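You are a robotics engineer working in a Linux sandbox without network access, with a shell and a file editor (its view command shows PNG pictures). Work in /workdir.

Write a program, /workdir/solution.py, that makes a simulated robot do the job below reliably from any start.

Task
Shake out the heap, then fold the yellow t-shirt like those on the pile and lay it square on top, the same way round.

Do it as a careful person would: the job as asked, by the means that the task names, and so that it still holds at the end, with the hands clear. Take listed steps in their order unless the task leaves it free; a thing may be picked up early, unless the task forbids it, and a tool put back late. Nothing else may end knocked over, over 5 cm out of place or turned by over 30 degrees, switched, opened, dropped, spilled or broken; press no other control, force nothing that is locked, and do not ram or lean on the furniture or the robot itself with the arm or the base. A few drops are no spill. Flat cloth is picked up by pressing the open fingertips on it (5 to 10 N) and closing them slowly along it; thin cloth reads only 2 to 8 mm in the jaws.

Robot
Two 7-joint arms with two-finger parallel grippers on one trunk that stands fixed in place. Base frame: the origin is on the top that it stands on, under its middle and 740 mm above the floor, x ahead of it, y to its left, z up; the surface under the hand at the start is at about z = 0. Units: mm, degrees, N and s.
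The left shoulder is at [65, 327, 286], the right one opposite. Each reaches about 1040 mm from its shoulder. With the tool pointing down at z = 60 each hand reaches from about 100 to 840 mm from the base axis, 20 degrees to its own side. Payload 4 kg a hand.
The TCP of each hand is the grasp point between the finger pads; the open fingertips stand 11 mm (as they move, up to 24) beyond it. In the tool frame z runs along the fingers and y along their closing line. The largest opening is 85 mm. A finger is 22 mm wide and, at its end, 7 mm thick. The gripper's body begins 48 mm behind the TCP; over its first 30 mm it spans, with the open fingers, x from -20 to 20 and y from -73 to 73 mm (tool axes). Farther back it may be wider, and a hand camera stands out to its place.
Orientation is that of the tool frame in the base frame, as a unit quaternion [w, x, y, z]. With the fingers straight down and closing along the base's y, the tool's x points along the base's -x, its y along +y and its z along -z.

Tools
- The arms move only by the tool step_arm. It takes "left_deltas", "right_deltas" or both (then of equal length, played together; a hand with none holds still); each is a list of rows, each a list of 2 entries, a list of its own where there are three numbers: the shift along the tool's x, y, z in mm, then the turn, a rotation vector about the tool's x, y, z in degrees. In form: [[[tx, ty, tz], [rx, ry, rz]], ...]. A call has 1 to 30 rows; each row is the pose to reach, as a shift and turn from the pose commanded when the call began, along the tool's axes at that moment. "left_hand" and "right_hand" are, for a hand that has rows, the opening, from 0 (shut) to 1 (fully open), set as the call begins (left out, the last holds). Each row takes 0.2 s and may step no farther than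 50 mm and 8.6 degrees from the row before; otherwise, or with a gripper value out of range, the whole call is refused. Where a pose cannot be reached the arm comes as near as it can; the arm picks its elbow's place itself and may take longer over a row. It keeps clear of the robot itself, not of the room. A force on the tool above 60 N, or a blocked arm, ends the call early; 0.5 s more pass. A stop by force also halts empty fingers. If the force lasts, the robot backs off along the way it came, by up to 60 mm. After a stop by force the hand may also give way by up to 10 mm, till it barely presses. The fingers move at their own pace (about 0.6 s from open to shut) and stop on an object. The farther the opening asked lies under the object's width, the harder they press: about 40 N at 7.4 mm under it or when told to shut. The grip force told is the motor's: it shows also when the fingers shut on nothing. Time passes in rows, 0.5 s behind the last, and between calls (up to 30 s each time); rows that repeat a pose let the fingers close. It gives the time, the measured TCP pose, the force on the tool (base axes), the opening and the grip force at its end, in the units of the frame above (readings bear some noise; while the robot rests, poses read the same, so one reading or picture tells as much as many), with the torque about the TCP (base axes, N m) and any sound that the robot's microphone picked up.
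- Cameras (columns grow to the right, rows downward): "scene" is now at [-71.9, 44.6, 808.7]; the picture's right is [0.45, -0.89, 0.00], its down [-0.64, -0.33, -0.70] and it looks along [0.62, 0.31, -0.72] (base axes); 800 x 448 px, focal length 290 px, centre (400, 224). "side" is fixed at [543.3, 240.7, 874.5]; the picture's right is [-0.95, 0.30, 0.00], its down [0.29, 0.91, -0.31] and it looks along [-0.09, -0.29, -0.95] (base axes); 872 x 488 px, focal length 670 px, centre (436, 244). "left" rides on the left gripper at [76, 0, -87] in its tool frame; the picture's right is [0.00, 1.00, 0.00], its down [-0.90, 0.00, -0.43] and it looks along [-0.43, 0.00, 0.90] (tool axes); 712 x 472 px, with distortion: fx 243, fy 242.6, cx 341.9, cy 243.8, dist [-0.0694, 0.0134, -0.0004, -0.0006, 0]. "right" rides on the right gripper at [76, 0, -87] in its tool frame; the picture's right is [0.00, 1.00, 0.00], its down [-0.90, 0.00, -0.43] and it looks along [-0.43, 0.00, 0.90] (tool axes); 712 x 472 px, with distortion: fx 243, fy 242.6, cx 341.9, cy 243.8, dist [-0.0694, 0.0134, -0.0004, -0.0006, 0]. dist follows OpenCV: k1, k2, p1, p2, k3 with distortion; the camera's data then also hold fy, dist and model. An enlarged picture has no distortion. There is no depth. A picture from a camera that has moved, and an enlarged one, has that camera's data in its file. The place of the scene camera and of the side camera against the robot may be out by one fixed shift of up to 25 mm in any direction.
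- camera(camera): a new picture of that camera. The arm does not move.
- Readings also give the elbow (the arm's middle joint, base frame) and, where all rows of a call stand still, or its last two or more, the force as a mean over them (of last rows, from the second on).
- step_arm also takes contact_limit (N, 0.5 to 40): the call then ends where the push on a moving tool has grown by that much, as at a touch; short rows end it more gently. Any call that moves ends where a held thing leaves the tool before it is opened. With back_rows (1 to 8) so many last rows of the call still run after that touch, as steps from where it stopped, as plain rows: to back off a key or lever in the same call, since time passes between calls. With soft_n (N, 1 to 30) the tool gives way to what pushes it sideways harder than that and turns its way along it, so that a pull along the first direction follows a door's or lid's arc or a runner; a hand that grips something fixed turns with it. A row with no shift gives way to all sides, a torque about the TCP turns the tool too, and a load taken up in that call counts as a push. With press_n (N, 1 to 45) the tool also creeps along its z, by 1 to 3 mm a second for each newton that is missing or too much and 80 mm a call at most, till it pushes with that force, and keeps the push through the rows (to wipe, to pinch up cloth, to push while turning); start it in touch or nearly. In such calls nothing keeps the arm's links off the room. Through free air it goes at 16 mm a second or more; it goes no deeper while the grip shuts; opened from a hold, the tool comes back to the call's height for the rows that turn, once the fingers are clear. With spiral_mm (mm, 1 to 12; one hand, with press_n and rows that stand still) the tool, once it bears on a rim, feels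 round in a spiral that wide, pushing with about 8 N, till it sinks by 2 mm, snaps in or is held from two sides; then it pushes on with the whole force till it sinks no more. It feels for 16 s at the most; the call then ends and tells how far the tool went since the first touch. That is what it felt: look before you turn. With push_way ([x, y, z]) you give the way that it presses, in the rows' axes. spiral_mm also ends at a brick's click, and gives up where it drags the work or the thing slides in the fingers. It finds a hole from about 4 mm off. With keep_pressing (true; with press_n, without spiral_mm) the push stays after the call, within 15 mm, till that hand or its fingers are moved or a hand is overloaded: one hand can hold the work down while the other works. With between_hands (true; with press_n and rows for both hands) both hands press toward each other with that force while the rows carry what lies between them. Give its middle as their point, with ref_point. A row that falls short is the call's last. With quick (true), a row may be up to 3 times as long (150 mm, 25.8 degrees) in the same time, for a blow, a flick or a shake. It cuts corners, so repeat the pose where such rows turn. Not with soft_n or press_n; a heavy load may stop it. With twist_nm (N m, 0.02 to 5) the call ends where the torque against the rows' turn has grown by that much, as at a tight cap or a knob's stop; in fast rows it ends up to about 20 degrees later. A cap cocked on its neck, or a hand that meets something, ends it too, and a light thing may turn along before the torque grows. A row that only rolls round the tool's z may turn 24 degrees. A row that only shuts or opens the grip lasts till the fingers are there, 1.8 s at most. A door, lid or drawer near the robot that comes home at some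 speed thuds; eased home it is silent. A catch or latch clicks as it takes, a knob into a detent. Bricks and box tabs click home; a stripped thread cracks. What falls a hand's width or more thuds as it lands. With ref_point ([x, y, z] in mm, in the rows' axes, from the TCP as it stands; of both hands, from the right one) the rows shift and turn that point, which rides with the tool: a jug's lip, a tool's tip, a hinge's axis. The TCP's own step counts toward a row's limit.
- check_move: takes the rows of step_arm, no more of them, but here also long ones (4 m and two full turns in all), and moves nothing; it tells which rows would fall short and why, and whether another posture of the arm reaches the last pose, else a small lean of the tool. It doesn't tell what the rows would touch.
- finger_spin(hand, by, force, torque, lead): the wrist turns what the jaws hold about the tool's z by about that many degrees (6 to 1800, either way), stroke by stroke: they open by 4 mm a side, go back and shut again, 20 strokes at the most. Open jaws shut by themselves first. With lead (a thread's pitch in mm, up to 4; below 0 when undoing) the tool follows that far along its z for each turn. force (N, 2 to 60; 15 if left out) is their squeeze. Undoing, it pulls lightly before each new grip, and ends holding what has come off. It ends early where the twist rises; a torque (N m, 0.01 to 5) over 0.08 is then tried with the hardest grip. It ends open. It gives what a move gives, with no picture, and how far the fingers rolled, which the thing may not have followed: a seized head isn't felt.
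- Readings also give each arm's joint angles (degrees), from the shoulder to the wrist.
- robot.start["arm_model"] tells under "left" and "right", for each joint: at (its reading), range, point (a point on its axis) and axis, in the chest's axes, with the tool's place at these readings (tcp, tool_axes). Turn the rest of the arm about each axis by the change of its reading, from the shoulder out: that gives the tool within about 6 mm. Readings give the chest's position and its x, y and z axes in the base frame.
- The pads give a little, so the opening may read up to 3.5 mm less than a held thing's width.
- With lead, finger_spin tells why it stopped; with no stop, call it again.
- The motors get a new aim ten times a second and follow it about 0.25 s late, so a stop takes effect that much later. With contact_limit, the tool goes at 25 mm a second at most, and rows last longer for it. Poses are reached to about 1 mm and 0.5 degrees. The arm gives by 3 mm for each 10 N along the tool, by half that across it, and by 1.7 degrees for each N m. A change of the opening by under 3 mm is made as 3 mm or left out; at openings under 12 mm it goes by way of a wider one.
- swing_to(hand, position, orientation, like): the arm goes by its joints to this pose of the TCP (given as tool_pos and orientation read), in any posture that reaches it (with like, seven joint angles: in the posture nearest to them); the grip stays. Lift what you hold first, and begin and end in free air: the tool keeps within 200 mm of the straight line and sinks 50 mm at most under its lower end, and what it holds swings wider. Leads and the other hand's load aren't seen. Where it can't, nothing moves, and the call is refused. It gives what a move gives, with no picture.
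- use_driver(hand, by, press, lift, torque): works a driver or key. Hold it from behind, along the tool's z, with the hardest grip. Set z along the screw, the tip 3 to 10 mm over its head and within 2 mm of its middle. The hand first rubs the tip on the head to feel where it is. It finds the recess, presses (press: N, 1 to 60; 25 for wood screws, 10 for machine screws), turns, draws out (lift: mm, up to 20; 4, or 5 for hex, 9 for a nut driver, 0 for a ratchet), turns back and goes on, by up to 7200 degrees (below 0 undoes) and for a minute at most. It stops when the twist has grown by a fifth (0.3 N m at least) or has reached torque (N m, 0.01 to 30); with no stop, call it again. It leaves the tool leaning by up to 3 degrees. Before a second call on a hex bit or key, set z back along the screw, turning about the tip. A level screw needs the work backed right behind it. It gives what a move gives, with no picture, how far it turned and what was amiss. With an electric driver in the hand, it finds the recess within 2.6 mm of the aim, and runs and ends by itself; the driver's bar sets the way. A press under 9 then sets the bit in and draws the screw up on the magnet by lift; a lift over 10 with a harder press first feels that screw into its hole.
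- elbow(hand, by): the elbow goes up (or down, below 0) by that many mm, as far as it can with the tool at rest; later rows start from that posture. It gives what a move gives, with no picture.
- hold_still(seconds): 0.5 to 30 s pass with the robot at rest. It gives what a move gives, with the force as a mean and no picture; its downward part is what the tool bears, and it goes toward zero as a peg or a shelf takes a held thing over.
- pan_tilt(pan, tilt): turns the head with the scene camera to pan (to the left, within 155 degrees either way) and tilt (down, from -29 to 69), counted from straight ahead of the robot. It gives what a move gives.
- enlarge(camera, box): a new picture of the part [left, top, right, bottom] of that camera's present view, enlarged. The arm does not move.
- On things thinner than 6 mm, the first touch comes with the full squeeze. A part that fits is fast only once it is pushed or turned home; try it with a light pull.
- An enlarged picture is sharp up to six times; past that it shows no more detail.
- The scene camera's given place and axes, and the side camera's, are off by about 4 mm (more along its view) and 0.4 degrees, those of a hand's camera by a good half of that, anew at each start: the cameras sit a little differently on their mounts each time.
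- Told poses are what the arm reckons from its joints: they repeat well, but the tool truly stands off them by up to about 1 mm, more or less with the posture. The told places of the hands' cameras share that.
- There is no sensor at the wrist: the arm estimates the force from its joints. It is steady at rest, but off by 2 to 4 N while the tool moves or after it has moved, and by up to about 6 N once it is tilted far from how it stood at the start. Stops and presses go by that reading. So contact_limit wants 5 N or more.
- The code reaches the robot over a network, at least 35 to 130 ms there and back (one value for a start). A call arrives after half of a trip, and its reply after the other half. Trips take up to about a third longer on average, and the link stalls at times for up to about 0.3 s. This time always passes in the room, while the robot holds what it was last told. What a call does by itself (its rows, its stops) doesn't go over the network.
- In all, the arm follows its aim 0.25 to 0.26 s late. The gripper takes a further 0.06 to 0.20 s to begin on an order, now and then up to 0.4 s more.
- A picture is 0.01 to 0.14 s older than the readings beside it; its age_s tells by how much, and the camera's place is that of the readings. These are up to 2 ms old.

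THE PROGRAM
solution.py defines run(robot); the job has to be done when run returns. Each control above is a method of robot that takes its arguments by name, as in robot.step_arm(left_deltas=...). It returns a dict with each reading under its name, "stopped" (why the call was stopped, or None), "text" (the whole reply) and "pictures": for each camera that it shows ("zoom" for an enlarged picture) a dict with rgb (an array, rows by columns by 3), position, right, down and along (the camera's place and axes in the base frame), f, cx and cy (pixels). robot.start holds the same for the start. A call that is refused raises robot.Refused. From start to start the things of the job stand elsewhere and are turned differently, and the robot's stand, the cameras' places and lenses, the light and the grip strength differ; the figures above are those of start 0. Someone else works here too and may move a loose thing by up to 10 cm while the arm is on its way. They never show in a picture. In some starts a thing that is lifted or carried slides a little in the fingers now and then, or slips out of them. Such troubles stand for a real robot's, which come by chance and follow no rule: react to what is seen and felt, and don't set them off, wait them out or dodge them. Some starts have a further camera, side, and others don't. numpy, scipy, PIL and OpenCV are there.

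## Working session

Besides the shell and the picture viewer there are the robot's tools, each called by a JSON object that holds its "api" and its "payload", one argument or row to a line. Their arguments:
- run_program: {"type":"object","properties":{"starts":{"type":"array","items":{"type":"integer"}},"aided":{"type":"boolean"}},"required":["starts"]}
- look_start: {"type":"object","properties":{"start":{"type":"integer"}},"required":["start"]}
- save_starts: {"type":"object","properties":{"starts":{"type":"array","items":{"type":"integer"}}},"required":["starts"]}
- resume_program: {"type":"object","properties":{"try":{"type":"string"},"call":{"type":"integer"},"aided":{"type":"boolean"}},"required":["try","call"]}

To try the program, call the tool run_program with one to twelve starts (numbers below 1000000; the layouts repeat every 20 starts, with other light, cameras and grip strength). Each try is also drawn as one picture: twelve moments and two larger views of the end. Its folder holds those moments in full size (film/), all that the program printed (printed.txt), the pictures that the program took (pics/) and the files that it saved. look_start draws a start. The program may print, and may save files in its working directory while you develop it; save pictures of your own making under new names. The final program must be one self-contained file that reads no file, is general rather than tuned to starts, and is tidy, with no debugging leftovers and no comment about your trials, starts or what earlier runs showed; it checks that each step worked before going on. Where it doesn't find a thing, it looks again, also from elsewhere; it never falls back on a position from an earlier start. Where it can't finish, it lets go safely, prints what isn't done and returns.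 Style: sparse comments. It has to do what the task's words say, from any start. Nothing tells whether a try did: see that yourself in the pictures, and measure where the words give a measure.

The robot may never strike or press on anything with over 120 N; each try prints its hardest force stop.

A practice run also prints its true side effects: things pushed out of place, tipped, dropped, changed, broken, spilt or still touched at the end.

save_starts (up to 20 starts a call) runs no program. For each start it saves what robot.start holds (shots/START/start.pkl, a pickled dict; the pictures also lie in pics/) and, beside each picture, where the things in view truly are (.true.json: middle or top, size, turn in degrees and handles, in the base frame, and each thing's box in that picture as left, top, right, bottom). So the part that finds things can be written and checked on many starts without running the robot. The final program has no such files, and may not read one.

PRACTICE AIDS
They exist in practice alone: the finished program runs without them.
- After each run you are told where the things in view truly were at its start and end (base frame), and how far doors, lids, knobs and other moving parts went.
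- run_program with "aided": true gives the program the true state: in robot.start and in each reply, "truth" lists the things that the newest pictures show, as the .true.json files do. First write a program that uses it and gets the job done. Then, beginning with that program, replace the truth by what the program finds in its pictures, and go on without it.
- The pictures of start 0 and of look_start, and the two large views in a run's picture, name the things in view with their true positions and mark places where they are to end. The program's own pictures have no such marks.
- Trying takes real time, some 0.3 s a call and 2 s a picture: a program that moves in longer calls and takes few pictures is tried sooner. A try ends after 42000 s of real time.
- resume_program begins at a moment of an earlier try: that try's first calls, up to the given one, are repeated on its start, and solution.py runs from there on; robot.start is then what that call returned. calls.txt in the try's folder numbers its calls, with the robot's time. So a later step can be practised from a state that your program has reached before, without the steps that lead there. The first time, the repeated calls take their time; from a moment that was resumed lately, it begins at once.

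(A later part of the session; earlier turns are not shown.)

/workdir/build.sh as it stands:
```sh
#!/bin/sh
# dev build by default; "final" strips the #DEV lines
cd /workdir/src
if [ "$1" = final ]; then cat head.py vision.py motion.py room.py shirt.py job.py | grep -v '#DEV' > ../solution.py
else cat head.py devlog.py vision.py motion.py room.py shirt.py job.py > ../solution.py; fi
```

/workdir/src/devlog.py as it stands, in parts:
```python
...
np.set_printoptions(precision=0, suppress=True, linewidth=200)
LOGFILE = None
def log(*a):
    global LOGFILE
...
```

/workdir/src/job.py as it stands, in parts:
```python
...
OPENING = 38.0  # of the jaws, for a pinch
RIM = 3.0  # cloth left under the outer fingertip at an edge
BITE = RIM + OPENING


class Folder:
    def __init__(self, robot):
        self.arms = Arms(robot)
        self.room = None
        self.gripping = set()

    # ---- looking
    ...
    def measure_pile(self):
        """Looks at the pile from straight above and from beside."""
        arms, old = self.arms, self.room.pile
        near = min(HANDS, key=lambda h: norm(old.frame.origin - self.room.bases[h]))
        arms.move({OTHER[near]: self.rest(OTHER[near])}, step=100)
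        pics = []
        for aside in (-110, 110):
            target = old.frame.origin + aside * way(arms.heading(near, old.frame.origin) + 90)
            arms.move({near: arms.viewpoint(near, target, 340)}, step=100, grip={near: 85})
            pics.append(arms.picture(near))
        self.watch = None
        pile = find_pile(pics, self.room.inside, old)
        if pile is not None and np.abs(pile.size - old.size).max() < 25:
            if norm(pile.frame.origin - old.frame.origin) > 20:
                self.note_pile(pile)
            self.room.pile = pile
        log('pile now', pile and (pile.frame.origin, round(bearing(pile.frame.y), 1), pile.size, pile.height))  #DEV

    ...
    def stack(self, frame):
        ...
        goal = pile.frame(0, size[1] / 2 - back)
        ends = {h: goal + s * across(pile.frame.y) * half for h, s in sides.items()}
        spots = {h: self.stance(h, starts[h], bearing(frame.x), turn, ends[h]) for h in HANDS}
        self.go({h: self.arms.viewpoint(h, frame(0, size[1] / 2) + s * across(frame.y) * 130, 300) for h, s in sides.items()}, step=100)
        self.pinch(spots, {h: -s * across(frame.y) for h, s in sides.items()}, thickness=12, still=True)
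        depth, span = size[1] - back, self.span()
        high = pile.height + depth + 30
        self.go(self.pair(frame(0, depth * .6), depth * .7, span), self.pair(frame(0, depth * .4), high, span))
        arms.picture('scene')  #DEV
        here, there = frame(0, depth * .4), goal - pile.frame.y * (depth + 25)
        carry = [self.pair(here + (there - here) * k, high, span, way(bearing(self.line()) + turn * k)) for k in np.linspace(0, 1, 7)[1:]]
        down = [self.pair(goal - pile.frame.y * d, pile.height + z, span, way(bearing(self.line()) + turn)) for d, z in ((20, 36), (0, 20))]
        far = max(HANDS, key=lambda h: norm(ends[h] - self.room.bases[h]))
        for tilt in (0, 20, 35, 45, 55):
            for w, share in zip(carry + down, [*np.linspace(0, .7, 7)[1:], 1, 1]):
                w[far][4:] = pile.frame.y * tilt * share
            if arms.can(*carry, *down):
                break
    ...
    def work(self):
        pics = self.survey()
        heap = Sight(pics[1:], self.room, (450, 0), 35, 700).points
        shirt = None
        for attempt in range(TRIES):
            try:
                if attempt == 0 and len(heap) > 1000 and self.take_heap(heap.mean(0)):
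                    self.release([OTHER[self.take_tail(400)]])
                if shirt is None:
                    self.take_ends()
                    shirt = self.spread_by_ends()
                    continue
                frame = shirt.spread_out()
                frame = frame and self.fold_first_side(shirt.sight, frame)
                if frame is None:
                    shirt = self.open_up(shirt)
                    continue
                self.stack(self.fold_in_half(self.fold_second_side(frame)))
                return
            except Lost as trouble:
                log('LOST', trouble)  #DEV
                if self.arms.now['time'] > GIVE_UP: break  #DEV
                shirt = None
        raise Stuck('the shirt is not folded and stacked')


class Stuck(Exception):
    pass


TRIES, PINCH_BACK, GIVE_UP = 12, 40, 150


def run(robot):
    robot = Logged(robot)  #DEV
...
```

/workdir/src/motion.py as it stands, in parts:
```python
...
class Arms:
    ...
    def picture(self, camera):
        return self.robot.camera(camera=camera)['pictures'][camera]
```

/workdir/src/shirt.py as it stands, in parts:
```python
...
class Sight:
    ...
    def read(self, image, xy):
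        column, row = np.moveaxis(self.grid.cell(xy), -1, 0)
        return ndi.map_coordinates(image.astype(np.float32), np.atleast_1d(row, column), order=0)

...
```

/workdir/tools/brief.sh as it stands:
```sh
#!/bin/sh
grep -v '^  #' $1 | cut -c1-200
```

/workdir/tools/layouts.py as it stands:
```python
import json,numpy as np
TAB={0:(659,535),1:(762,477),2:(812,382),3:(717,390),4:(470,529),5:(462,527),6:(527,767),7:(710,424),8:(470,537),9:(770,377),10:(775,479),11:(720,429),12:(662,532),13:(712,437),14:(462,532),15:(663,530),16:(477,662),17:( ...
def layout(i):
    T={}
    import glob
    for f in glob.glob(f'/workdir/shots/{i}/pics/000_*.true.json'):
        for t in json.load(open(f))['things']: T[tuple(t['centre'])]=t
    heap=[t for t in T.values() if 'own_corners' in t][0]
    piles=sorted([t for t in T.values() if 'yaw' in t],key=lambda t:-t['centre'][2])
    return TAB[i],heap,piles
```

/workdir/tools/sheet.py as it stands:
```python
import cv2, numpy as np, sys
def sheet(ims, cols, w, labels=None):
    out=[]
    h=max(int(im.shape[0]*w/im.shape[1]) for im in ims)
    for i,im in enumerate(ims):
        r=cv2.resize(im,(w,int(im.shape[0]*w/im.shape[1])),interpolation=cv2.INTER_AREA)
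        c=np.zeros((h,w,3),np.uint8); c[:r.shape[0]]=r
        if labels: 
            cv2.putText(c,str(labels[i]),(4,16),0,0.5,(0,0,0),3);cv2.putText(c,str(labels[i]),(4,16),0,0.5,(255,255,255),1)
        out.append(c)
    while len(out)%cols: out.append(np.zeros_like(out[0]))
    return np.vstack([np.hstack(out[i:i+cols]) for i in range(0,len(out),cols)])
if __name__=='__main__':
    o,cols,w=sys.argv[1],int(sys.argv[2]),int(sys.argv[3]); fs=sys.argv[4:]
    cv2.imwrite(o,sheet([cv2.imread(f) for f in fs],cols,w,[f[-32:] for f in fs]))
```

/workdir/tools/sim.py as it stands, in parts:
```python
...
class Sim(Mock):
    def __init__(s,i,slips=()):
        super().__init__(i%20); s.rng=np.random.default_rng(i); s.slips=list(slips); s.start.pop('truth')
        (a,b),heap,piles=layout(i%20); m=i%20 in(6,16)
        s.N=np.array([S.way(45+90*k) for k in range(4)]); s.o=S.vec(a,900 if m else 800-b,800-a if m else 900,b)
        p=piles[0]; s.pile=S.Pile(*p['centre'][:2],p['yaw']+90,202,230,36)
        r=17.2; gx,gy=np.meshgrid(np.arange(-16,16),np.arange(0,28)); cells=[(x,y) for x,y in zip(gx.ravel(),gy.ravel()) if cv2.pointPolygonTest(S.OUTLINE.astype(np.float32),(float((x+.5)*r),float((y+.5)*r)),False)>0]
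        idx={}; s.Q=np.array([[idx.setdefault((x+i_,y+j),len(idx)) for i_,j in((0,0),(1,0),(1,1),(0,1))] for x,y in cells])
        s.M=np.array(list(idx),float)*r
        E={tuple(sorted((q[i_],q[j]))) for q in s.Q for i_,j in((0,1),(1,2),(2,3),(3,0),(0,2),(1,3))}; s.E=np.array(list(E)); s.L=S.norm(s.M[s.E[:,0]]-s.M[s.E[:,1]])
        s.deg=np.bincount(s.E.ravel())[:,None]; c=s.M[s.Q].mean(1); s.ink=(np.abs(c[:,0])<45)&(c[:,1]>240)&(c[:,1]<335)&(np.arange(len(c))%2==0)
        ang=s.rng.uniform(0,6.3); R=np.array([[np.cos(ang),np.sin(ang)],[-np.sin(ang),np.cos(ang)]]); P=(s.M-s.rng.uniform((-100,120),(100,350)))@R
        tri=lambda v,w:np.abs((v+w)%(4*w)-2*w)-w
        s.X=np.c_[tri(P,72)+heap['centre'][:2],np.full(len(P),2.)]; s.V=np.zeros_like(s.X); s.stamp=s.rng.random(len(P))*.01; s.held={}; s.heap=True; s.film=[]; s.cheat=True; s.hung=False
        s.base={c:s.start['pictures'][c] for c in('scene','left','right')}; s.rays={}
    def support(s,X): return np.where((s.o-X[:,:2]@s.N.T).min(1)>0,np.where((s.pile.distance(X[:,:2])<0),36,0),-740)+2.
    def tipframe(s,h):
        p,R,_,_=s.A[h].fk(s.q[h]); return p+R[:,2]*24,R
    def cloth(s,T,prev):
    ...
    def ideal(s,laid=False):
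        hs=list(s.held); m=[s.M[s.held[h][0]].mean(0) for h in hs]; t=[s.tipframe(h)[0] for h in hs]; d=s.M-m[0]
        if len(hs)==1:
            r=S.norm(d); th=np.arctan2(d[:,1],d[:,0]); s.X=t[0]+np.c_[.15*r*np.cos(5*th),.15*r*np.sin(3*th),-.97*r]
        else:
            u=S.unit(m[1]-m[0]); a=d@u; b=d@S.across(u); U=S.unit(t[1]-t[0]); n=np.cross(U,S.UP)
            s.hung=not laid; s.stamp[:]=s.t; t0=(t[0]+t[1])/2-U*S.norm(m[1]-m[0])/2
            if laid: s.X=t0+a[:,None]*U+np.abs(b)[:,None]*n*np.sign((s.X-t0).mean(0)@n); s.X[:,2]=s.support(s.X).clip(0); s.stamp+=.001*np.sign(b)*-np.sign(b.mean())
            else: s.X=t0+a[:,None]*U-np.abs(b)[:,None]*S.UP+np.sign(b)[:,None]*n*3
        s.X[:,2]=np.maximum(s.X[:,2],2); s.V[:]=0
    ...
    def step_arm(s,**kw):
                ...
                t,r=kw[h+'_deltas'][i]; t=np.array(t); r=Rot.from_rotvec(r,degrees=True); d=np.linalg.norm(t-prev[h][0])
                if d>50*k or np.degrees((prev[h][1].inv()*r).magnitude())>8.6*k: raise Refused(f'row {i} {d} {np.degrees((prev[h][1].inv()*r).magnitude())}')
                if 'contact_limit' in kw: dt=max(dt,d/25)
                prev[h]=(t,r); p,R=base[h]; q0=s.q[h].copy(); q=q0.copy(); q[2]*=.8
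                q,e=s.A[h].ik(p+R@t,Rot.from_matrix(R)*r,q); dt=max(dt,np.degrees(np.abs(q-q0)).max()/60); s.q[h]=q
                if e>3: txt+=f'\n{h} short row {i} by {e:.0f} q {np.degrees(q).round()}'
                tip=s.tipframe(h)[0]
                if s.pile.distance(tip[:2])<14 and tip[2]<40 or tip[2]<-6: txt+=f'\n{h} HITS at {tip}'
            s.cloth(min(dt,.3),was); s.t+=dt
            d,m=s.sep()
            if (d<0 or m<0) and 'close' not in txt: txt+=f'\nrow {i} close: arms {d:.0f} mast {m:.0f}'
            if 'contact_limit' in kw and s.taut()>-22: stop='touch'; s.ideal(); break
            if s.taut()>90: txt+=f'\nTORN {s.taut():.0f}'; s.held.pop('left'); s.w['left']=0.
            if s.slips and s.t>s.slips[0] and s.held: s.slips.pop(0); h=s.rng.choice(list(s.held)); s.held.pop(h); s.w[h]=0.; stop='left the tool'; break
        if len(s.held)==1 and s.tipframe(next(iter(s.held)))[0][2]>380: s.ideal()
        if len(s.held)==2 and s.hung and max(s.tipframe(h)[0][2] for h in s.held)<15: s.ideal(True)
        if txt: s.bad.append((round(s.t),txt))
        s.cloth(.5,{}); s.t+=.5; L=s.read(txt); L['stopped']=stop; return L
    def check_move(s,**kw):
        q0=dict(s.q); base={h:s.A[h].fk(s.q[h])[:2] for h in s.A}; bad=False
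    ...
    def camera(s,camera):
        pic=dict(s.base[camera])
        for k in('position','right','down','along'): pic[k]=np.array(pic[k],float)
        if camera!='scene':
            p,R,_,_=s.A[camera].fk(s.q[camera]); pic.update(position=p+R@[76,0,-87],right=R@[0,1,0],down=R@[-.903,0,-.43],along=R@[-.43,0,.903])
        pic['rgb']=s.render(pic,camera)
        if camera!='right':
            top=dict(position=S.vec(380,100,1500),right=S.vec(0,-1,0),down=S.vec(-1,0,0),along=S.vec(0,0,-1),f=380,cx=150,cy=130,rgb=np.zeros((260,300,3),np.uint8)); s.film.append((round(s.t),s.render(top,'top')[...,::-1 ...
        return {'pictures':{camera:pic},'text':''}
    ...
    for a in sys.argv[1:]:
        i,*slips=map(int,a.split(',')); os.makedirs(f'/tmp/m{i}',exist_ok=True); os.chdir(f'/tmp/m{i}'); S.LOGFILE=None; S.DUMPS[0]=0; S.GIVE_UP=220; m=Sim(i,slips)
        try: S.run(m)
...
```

```bash
cd /workdir && python - <<'E'
p='tools/sim.py'; s=open(p).read()
s=s.replace("s.X=t0+a[:,None]*U+np.abs(b)[:,None]*n*np.sign((s.X-t0).mean(0)@n); s.X[:,2]=s.support(s.X).clip(0);","bb=b*np.sign(b.mean()); bb=np.where(bb.min()>-75,bb+15,np.abs(bb)); s.X=t0+a[:,None]*U+bb[:,None]*n*np.sign((s.X-t0).mean(0)@n); s.X[:,2]=s.support(s.X).clip(0); s.pending=s.X.copy();")
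s=s.replace("s.hung=False\n","s.hung=False; s.pending=None\n",1)
s=s.replace("""            s.cloth(min(dt,.3),was); s.t+=dt
""","""            s.cloth(min(dt,.3),was); s.t+=dt
            if any(s.tipframe(h)[0][2]>25 for h in s.held): s.pending=None
""")
s=s.replace("""        pic=dict(s.base[camera])
""","""        pic=dict(s.base[camera])
        if s.pending is not None: s.X=s.pending; s.pending=None
""")
open(p,'w').write(s)
E
(python tools/sim.py 12 0 & python tools/sim.py 4 2; wait) | cut -c1-600; for i in 12 4; do tools/brief.sh /tmp/m$i/log.txt | head -40; done;  python tools/sheet.py v/a.png 5 350 /tmp/m12/sight0[3-7].png /tmp/m0/sight0[3-7].png /tmp/m4/sight0[3-7].png
```

```text
4 t 162 box [ -93. -113.] [88. 94.] neck [-27.  54.] [] []
2 t 163 box [-100. -113.] [96. 86.] neck [-16.  40.] [] [(122, '\nrow 4 close: arms -8 mast 169'), (123, '\nrow 0 close: arms -10 mast 169'), (124, '\nrow 0 close: arms -13 mast 170'), (125, '\nrow 0 close: arms -13 mast 171'), (126, '\nrow 0 close: arms -13 mast 171'), (130, '\nrow 0 close: arms -12 mast 173')]
Not done: the shirt is not folded and stacked
12 t 398 box [-266. -534.] [263.  -3.] neck [  64. -482.] ['LOST the first side is not folded straight', 'LOST the first side is not folded straight'] []
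0 t 157 box [ -90. -112.] [85. 95.] neck [-21.  55.] [] []
pile [331. 280.] 115 [201. 229.] 36.0 collar hand left [(np.float64(16.6), array([ 360., -200.]), 42), (np.float64(5.5), array([ 270., -130.]), 45)]
      mock grip right [-52. 430.] 1
   sight 1 [261. -38.]
      mock grip left [-120.   17.] 5
   sight 2 [ 364. -103.]
      mock grip right [175. 401.] 20
span 490
   sight 3 [403. -32.]
shirt fit 0.93 (array([219., 309.]), array([-234.,  333.])) [6. 6. 2.]
   flat 1.0 0.73 0.7
hems [array([ 617., -124.]), array([477., 188.])] [112.1, 0.3]
      mock grip left [155.  26.] 2
      mock grip right [-155.   26.] 2
span 338
   sight 4 [450.  38.]
shirt fit 0.96 (array([153.,  18.]), array([-153.,   18.])) [0. 6. 0.]
   flat 0.97 1.0 1.0
   ink 0.0
sides False [[17.9, 1.3], [10.6, 5.1]]
      mock grip left [161. 424.] 3
      mock grip right [146.  17.] 2
span 424
   sight 5 [471.   0.]
after fold 1: fold [-73. -63.] bulge 3 seam [212. 215.] length 469
   ink 0.0
LOST the first side is not folded straight
   sight 6 [478. -48.]
      mock grip right [-151.   21.] 5
   sight 7 [556.  53.]
      mock grip left [201. 381.] 13
span 485
   sight 8 [403. -32.]
shirt fit 0.92 (array([153.,  18.]), array([-180.,  396.])) [12. -6.  0.]
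   flat 0.99 0.6 0.57
hems [array([ 366., -349.]), array([547., -12.])] [103.8, 0.1]
      mock grip left [-201.  373.] 3
      mock grip right [-152.   23.] 6
span 380
   sight 9 [450.  38.]
shirt fit 0.95 (array([153.,  18.]), array([219., 357.])) [ 6. -6.  2.]
pile [187. 134.] 108 [202. 230.] 34.0 collar hand left [(np.float64(61.4), array([ 220., -180.]), 24), (np.float64(14.7), array([ 240., -230.]), 51)]
      mock grip right [-52.   0.] 1
   sight 1 [469. -21.]
      mock grip left [ 89. 405.] 28
   sight 2 [ 341. -212.]
      mock grip right [-120.   15.] 10
span 482
   sight 3 [416. -48.]
shirt fit 0.94 (array([219., 309.]), array([-219.,  309.])) [6. 6. 0.]
   flat 0.81 0.89 0.8
hems [array([ 443., -281.]), array([643.,  -3.])] [89.0, 0.2]
      mock grip left [-155.   26.] 2
      mock grip right [155.  26.] 2
span 338
   sight 4 [447. -61.]
shirt fit 0.97 (array([153.,  18.]), array([-153.,   18.])) [0. 0. 0.]
   flat 0.95 1.0 1.0
   ink 0.28
sides True [[24.4, 9.7], [63.1, 1.7]]
      mock grip left [132. 367.] 3
      mock grip right [146.  17.] 2
span 379
   sight 5 [426. -80.]
after fold 1: fold [-117. -115.] bulge 4 seam [194. 194.] length 463
   ink 0.0
      mock grip left [-198.  387.] 4
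      mock grip right [-146.   17.] 2
   sight 6 [375. -45.]
   rectangle [-108. -106.] [107. 106.] [ 0. -0.] [214. 456.] [4. 4. 1.]
      mock grip left [128. 425.] 7
      mock grip right [-75. 439.] 6
   sight 7 [ 299. -141.]
   rectangle [-112. -106.] [112. 106.] [-4.  4.] [218. 223.] [ 1.  6. 10.]
   ink 0.265
pile now (array([188., 134.]), np.float64(107.9), array([202., 230.]), np.float64(34.0))
      mock grip left [134. 232.] 13
      mock grip right [-90. 296.] 30
pile now (array([188., 134.]), np.float64(108.0), array([202., 230.]), np.float64(34.0))
```

View /workdir/v/a.png

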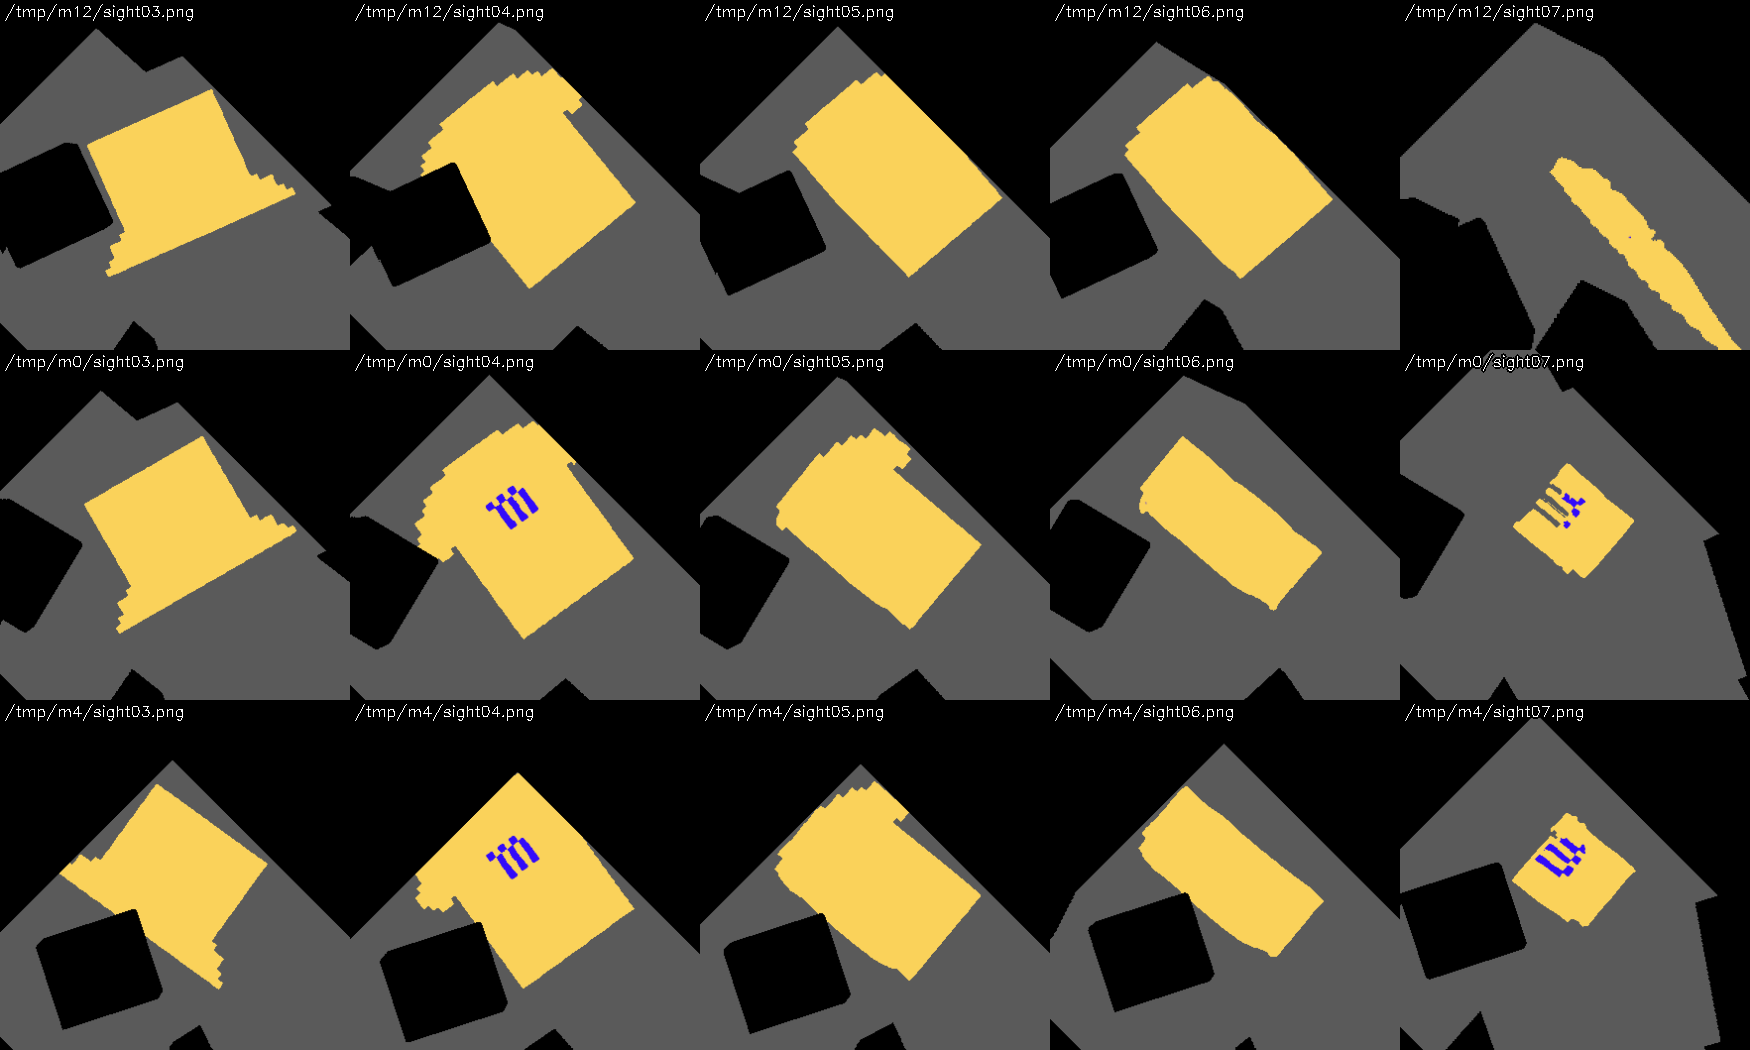

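```bash
cd /workdir && sed -i 's/S.GIVE_UP=220/S.GIVE_UP=60/' tools/sim.py && (python tools/sim.py 1 3 5 6 7 8 9 10 & python tools/sim.py 11 13 14 15 16 17 18 19; wait) | cut -c1-420; grep -A3 "sight 7" /tmp/m2/log.txt | cut -c1-200;  grep -B3 -A3 "close" /tmp/m2/log.txt | cut -c1-250 | head -30
```

```text
Not done: the shirt is not folded and stacked
1 t 111 box [-544. -696.] [ -35. -184.] neck [ -70. -465.] ['LOST the first side is not folded straight'] [(57, '\nleft HITS at [474. 375.  13.]')]
11 t 161 box [ -92. -113.] [ 94. 100.] neck [-11.  52.] [] [(120, '\nrow 4 close: arms -7 mast 184'), (122, '\nrow 0 close: arms -7 mast 185'), (123, '\nrow 0 close: arms -7 mast 187'), (124, '\nrow 0 close: arms -6 mast 188'), (125, '\nrow 0 close: arms -6 mast 189'), (128, '\nrow 0 close: arms -6 mast 190'), (129, '\nrow 0 close: arms -0 mast 115'), (130, '\nrow 0 close: arms -0 mast 97')]
Not done: the shirt is not folded and stacked
3 t 108 box [-251. -700.] [ 246. -185.] neck [ 217. -425.] ['LOST the first side is not folded straight'] []
Not done: the shirt is not folded and stacked
13 t 121 box [-204. -614.] [ 276. -173.] neck [ 244. -308.] ['LOST the sides are not folded straight'] []
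5 t 162 box [ -91. -114.] [91. 96.] neck [-38.  59.] [] []
Not done: the shirt is not folded and stacked
14 t 109 box [-309. -491.] [191. -53.] neck [ 127. -407.] ['LOST the first side is not folded straight'] []
15 t 160 box [ -91. -115.] [89. 94.] neck [-17.  69.] [] [(120, '\nrow 5 close: arms -3 mast 210'), (122, '\nrow 0 close: arms -2 mast 210')]
Not done: the shirt is not folded and stacked
6 t 311 box [-323. -211.] [194. 263.] neck [ -70. -190.] [] []
Not done: the shirt is not folded and stacked
7 t 129 box [-317. -527.] [ 169. -186.] neck [ 146. -351.] ['LOST the sides are not folded straight'] []
Not done: the shirt is not folded and stacked
8 t 111 box [-383. -720.] [ 130. -212.] neck [  93. -496.] ['LOST the first side is not folded straight'] []
Not done: the shirt is not folded and stacked
16 t 469 box [-393. -297.] [102. 156.] neck [ 73. -85.] [] []
9 t 163 box [ -92. -112.] [89. 99.] neck [-7. 52.] [] [(121, '\nrow 4 close: arms -2 mast 172'), (123, '\nrow 0 close: arms -4 mast 173'), (124, '\nrow 0 close: arms -9 mast 174'), (125, '\nrow 0 close: arms -9 mast 175'), (125, '\nrow 0 close: arms -8 mast 175'), (129, '\nrow 0 close: arms -8 mast 176'), (130, '\nrow 0 close: arms -1 mast 97'), (131, '\nrow 0 close: arms -1 mast 72')]
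Not done: the shirt is not folded and stacked
17 t 111 box [-415. -668.] [ 108. -149.] neck [  64. -457.] ['LOST the first side is not folded straight'] []
Not done: the shirt is not folded and stacked
10 t 116 box [-233. -569.] [ 248. -203.] neck [ 205. -305.] ['LOST the sides are not folded straight'] [(55, '\nleft HITS at [484. 384.  13.]')]
18 t 161 box [ -95. -114.] [ 95. 106.] neck [-1. 62.] [] [(124, '\nrow 2 close: arms -2 mast 194'), (125, '\nrow 0 close: arms -5 mast 194'), (126, '\nrow 0 close: arms -5 mast 194'), (127, '\nrow 0 close: arms -5 mast 195'), (130, '\nrow 0 close: arms -5 mast 195'), (131, '\nrow 0 close: arms -11 mast 108'), (132, '\nrow 0 close: arms -11 mast 68')]
19 t 163 box [-100. -111.] [96. 90.] neck [-10.  45.] [] [(130, '\nrow 3 close: arms -0 mast 160'), (131, '\nrow 0 close: arms -3 mast 53'), (132, '\nrow 0 close: arms -3 mast 15')]
   sight 7 [332.  49.]
   rectangle [-112. -100.] [112. 101.] [-1.  1.] [212. 219.] [ 2.  3. 13.]
   ink 0.291
  #104 t=135.5 stack/measure_pile 5 R[ 320. -481.  404.] F[0. 0. 0.] w85.0 q[-3. -3. 25. 91.  1. 91. -1.]  
  #92 camera right
   sight 6 [401. 148.]
   rectangle [-108. -105.] [108. 105.] [-0.  0.] [212. 460.] [2. 2. 0.]
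  #93 t=122.0 take_edge/pinch 5 L[446. 348. 264.] F[0. 0. 0.] w38.0 q[ -5.  13.  -3. 100.   1.  67.  38.] R[578. 262. 261.] F[0. 0. 0.] w38.0 q[ 58.  57.  11.  30.   7.  71. -48.]  NOTE ['row 4 close: arms -8 mast 169']
  #94 t=123.7 take_edge/pinch 6 L[445. 348.  33.] F[0. 0. 0.] w38.0 q[ -4.  36.  -1. 118.   1.  26.  38.] R[580. 265.  32.] F[0. 0. 0.] w38.0 q[ 56.  75.   6.  29.  11.  63. -53.]  NOTE ['row 0 close: arms -10 mast 169']
  #95 t=124.6 take_edge/pinch 2 L[446. 348.  33.] F[0. 0. 0.] w38.0 q[ -3.  36.  -1. 118.   1.  26.  38.] R[580. 265.  32.] F[0. 0. 0.] w38.0 q[ 56.  75.   5.  28.  12.  63. -53.]  NOTE ['row 0 close: arms -13 mast 170']
      mock grip left [111. 423.] 7
      mock grip right [-82. 445.] 8
  #96 t=125.7 take_edge/pinch 3 L[434. 333.  33.] F[0. 0. 0.] w4.0 q[ -1.  36.  -0. 120.   1.  24.  36.] R[569. 249.  32.] F[0. 0. 0.] w4.0 q[ 56.  71.   4.  39.  14.  57. -55.]  NOTE ['row 0 close: arms -13 mast 171']
  #97 t=126.4 take_edge/pinch 1 L[434. 333.  39.] F[0. 0. 0.] w4.0 q[ -1.  35.  -0. 120.   1.  26.  36.] R[569. 250.  38.] F[0. 0. 0.] w4.0 q[ 56.  70.   4.  39.  14.  58. -55.]  NOTE ['row 0 close: arms -13 mast 171']
  #98 t=130.1 fold_in_half/turn_over 16 L[232.  51.  44.] F[0. 0. 0.] w4.0 q[ 56.  31.  -4. 128.   5.  21. -28.] R[348. -59.  42.] F[0. 0. 0.] w4.0 q[ 75.  36.  26. 132.  42.   1. -91.]  NOTE ['row 0 close: arms -12 mast 173']
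  #99 t=130.8 turn_over/release 1 L[232.  51.  44.] F[0. 0. 0.] w36.0 q[ 56.  31.  -3. 128.   5.  21. -27.] R[348. -59.  42.] F[0. 0. 0.] w36.0 q[ 75.  36.  26. 132.  43.   1. -91.]  
  #100 t=132.0 turn_over/release 3 L[209.  18. 137.] F[0. 0. 0.] w36.0 q[ 61.  19.  -4. 119.   2.  41. -31.] R[325. -92. 135.] F[0. 0. 0.] w36.0 q[ 62.  15.   9. 134.  39.  22. -83.]  
  #101 t=134.0 look/view 4 L[212. 142. 424.] F[0. 0. 0.] w85.0 q[ 53. -10.   1.  94.   0.  96.  -0.] R[386. -68. 424.] F[0. 0. 0.] w85.0 q[33. 10. -8. 74.  2. 90. -1.]  
```

```bash
cd /workdir && python - <<'E'
p='src/job.py'; s=open(p).read()
s=s.replace("""                if self.arms.now['time'] > GIVE_UP: break  #DEV
""","")
s=s.replace("""        for attempt in range(TRIES):
            try:""","""        for attempt in range(TRIES):
            if self.arms.now['time'] > GIVE_UP: break  #DEV
            try:""")
s=s.replace("        self.watch = None\n","")
s=s.replace("        arms.picture('scene')  #DEV\n","")
s=s.replace("""class Stuck(Exception):
    pass


TRIES, PINCH_BACK, GIVE_UP = 12, 40, 150


""","")
s=s.replace("""BITE = RIM + OPENING
""","""BITE = RIM + OPENING
PINCH_BACK = 40.0  # from the packet's collar end to where it is carried
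TRIES = 12
GIVE_UP = 125  #DEV


class Stuck(Exception):
    pass
""")
open(p,'w').write(s)
p='src/devlog.py'; s=open(p).read()
s=s.replace("""            return L
        return call""","""                if SNAP and name == 'step_arm' and (who[-1] in ('hang', 'lay', 'turn_over', 'stack', 'take_tail') and n > 4 or who[-1] == 'pinch' and n == 1 and 'press_n' not in kw and not any(k.endswith('_hand') for k in kw)):
                    for c in ['scene'] + (hs if who[-1] in ('pinch', 'turn_over', 'stack') and who[0] in ('take_edge', 'stack', 'spread_by_hem', 'fold_first_side', 'fold_second_side', 'fold_in_half', 'work') and len(hs) == 2 else []): s.camera(camera=c)
            return L
        return call""")
s=s.replace("LOGFILE = None\n","LOGFILE = None; SNAP = True\n",1)
open(p,'w').write(s)
E
sed -i 's/S.GIVE_UP=60/S.GIVE_UP=125; S.SNAP=False/' tools/sim.py; ./build.sh; python tools/sim.py 0 | cut -c1-300
```

```text
0 t 157 box [ -90. -112.] [90. 95.] neck [-21.  55.] [] []
```

{"api": "run_program", "payload": {
  "starts": [12,0,4,2,7,18],
  "aided": true
}}

```text
start 12: the program ran to its end; ended at 146 s after 93 calls; force stops 0; side effects: none; picture: runs/007_start12/film.png
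truly, at the start (base frame, mm): yellow t-shirt middle [566.0, 164.0, 35.0], its own corners (two of the hem, then the upper outer ends) [[623.0, 221.0, 2.0], [586.0, 152.0, 1.0], [481.0, 217.0, 1.0], [661.0, 160.0, 3.0]], the middle of its top edge [465.0, 129.0, 2.0], 17% lying open; folded yellow t-shirt middle [331.0, 280.0, 31.0], turned 25.0 degrees; folded yellow t-shirt middle [329.0, 280.0, 10.0], turned 23.0 degrees
truly, at the end (base frame, mm): yellow t-shirt middle [289.0, -80.0, 6.0], its own corners (two of the hem, then the upper outer ends) [[438.0, -69.0, 16.0], [334.0, -349.0, 25.0], [473.0, -139.0, 1.0], [142.0, 155.0, 1.0]], the middle of its top edge [321.0, 88.0, 2.0], 52% lying open; folded yellow t-shirt middle [331.0, 280.0, 31.0], turned 25.0 degrees; folded yellow t-shirt middle [329.0, 280.0, 10.0], turned 23.0 degrees
Not done: the shirt is not folded and stacked

start 0: the program ran to its end; ended at 173 s after 129 calls; force stops 0; side effects: none; picture: runs/007_start0/film.png
truly, at the start (base frame, mm): yellow t-shirt middle [623.0, 85.0, 35.0], its own corners (two of the hem, then the upper outer ends) [[676.0, 146.0, 2.0], [643.0, 75.0, 1.0], [535.0, 133.0, 1.0], [717.0, 88.0, 3.0]], the middle of its top edge [525.0, 44.0, 2.0], 18% lying open; folded yellow t-shirt middle [329.0, 371.0, 31.0], turned 59.0 degrees; folded yellow t-shirt middle [322.0, 368.0, 10.0], turned 57.0 degrees
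truly, at the end (base frame, mm): yellow t-shirt middle [433.0, 47.0, 9.0], its own corners (two of the hem, then the upper outer ends) [[354.0, -190.0, 2.0], [262.0, -81.0, 20.0], [482.0, 172.0, 7.0], [616.0, 75.0, 8.0]], the middle of its top edge [568.0, 211.0, 2.0], 53% lying open
Not done: the shirt is not folded and stacked

start 4: the program ran to its end; ended at 130 s after 94 calls; force stops 0; side effects: none; picture: runs/007_start4/film.png
truly, at the start (base frame, mm): yellow t-shirt middle [469.0, -51.0, 35.0], its own corners (two of the hem, then the upper outer ends) [[503.0, 22.0, 2.0], [491.0, -56.0, 1.0], [371.0, -30.0, 1.0], [559.0, -22.0, 3.0]], the middle of its top edge [386.0, -118.0, 2.0], 18% lying open; folded yellow t-shirt middle [188.0, 134.0, 31.0], turned 18.0 degrees; folded yellow t-shirt middle [183.0, 131.0, 10.0], turned 16.0 degrees
truly, at the end (base frame, mm): yellow t-shirt middle [295.0, -2.0, 10.0], its own corners (two of the hem, then the upper outer ends) [[457.0, -83.0, 8.0], [149.0, -183.0, 2.0], [115.0, -165.0, 6.0], [414.0, 215.0, 8.0]], the middle of its top edge [361.0, -41.0, 2.0], 40% lying open
Not done: the shirt is not folded and stacked

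start 2: the program ran to its end; ended at 134 s after 92 calls; force stops 0; side effects: none; picture: runs/007_start2/film.png
truly, at the start (base frame, mm): yellow t-shirt middle [638.0, 301.0, 35.0], its own corners (two of the hem, then the upper outer ends) [[707.0, 343.0, 2.0], [654.0, 284.0, 1.0], [568.0, 373.0, 1.0], [729.0, 275.0, 3.0]], the middle of its top edge [532.0, 291.0, 2.0], 17% lying open; folded yellow t-shirt middle [350.0, 575.0, 31.0], turned 35.0 degrees; folded yellow t-shirt middle [354.0, 580.0, 10.0], turned 33.0 degrees
truly, at the end (base frame, mm): yellow t-shirt middle [294.0, 294.0, 10.0], its own corners (two of the hem, then the upper outer ends) [[384.0, 458.0, 41.0], [465.0, 222.0, 2.0], [208.0, 10.0, 8.0], [384.0, 457.0, 73.0]], the middle of its top edge [379.0, 214.0, 6.0], 51% lying open
Not done: the shirt is not folded and stacked

start 7: the program ran to its end; ended at 133 s after 92 calls; force stops 0; side effects: none; picture: runs/007_start7/film.png
truly, at the start (base frame, mm): yellow t-shirt middle [527.0, 269.0, 35.0], its own corners (two of the hem, then the upper outer ends) [[580.0, 330.0, 2.0], [548.0, 258.0, 1.0], [439.0, 315.0, 1.0], [622.0, 272.0, 3.0]], the middle of its top edge [430.0, 227.0, 2.0], 17% lying open; folded yellow t-shirt middle [282.0, 391.0, 31.0], turned 37.0 degrees; folded yellow t-shirt middle [286.0, 395.0, 10.0], turned 35.0 degrees
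truly, at the end (base frame, mm): yellow t-shirt middle [458.0, 249.0, 7.0], its own corners (two of the hem, then the upper outer ends) [[526.0, -42.0, 10.0], [734.0, 238.0, 4.0], [502.0, 536.0, -3.0], [199.0, 142.0, 1.0]], the middle of its top edge [401.0, 301.0, 2.0], 76% lying open
Not done: the shirt is not folded and stacked

start 18: the program ran to its end; ended at 173 s after 109 calls; force stops 0; side effects: none; picture: runs/007_start18/film.png
truly, at the start (base frame, mm): yellow t-shirt middle [490.0, 256.0, 35.0], its own corners (two of the hem, then the upper outer ends) [[538.0, 321.0, 2.0], [511.0, 247.0, 1.0], [399.0, 297.0, 1.0], [584.0, 266.0, 3.0]], the middle of its top edge [395.0, 208.0, 2.0], 17% lying open; folded yellow t-shirt middle [347.0, 447.0, 31.0], turned 49.0 degrees; folded yellow t-shirt middle [341.0, 447.0, 10.0], turned 47.0 degrees
truly, at the end (base frame, mm): yellow t-shirt middle [253.0, 173.0, 10.0], its own corners (two of the hem, then the upper outer ends) [[267.0, -35.0, 8.0], [448.0, 196.0, 2.0], [236.0, 388.0, 13.0], [232.0, -1.0, 1.0]], the middle of its top edge [313.0, 233.0, 2.0], 46% lying open; folded yellow t-shirt middle [339.0, 450.0, 31.0], turned 52.0 degrees; folded yellow t-shirt middle [332.0, 448.0, 10.0], turned 51.0 degrees
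Not done: the shirt is not folded and stacked
```

```bash
cd /workdir && for i in 12 0 4 2 7 18; do echo "== $i"; tools/brief.sh runs/007_start$i/log.txt; done
```

```text
== 12
pile [332. 275.] 113 [197. 226.] 32.0 collar hand left [(np.float64(17.2), array([ 360., -200.]), 42), (np.float64(5.6), array([ 270., -140.]), 45)]
   sight 1 [261. -38.]
   sight 2 [ 371. -109.]
span 606
   sight 3 [386. -40.]
shirt fit 0.69 (array([-153.,   18.]), array([156., 411.])) [-48. -12.   8.]
   flat 1.0 0.63 0.5
   sight 4 [556.  53.]
span 527
   sight 5 [386. -40.]
shirt fit 0.84 (array([153.,  42.]), array([-156.,  411.])) [-18. -18.   0.]
== 0
pile [332. 365.] 148 [196. 221.] 36.0 collar hand left [(np.float64(15.7), array([ 360., -200.]), 42), (np.float64(3.4), array([ 280., -150.]), 51)]
   sight 1 [426. -27.]
   sight 2 [361. -99.]
span 498
   sight 3 [430.  -9.]
shirt fit 0.9 (array([234., 333.]), array([-234.,  333.])) [-18.  36.   0.]
   flat 1.0 0.8 0.71
hems [array([622., -49.]), array([459., 243.])] [101.7, 0.1]
span 315
   sight 4 [467.   9.]
shirt fit 0.96 (array([153.,  42.]), array([-153.,   18.])) [-18.  -6.   4.]
   flat 1.0 0.99 0.91
   ink 0.106
sides True [[7.7, 4.4], [17.0, 1.3]]
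span 375
   sight 5 [466.   0.]
after fold 1: fold [-100. -115.] bulge 9 seam [168. 186.] length 450
   ink 0.0
   sight 6 [437.  56.]
   rectangle [-117. -107.] [117. 108.] [ 1. -1.] [225. 441.] [ 7. 20.  3.]
LOST the sides are not folded straight
== 4
pile [187. 134.] 107 [206. 234.] 24.0 collar hand left [(np.float64(67.9), array([ 200., -180.]), 21), (np.float64(17.4), array([ 240., -250.]), 51)]
   sight 1 [466. -37.]
   sight 2 [ 341. -222.]
span 400
   sight 3 [416. -58.]
shirt fit 0.85 (array([234., 333.]), array([-156.,  186.])) [-24.  -6.   7.]
   flat 0.73 0.72 0.7
   sight 4 [449.  39.]
span 483
   sight 5 [416. -58.]
shirt fit 0.75 (array([180., 396.]), array([-153.,   90.])) [-48. -18.   0.]
== 2
pile [353. 567.] 123 [192. 223.] 40 collar hand left [(np.float64(44.6), array([310., -50.]), 42), (np.float64(17.4), array([260., -40.]), 54)]
   sight 1 [294.  57.]
   sight 2 [429. 169.]
span 558
   sight 3 [397. 231.]
shirt fit 0.7 (array([-153.,   18.]), array([156., 411.])) [-36. -48.   0.]
   flat 0.86 0.42 0.3
   sight 4 [429. 169.]
span 474
   sight 5 [397. 231.]
shirt fit 0.85 (array([201., 381.]), array([-153.,  138.])) [-24.  12.   2.]
== 7
pile [285. 385.] 126 [202. 227.] 32.0 collar hand left [(np.float64(33.0), array([330., -90.]), 42), (np.float64(9.5), array([270., -90.]), 54)]
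   sight 1 [356.  33.]
   sight 2 [324.   7.]
span 606
   sight 3 [495. 196.]
shirt fit 0.75 (array([-153.,   18.]), array([156., 411.])) [12. 48. -5.]
   flat 0.61 0.87 0.74
   sight 4 [324.   7.]
span 564
   sight 5 [495. 196.]
shirt fit 0.63 (array([-153.,   18.]), array([156., 411.])) [18.  6.  2.]
== 18
pile [353. 440.] 140 [201. 233.] 32.0 collar hand left [(np.float64(54.1), array([310., -50.]), 42), (np.float64(25.7), array([250., -30.]), 48)]
   sight 1 [329.  79.]
   sight 2 [304.  17.]
LOST the cloth slipped out
   sight 3 [304.  17.]
span 606
   sight 4 [387. 251.]
shirt fit 0.55 (array([-153.,   18.]), array([156., 411.])) [-24.  48.  -4.]
   flat 0.61 0.53 0.35
   sight 5 [304.  17.]
span 494
   sight 6 [387. 251.]
shirt fit 0.86 (array([153.,  90.]), array([-180.,  396.])) [-36. -30.   4.]
```

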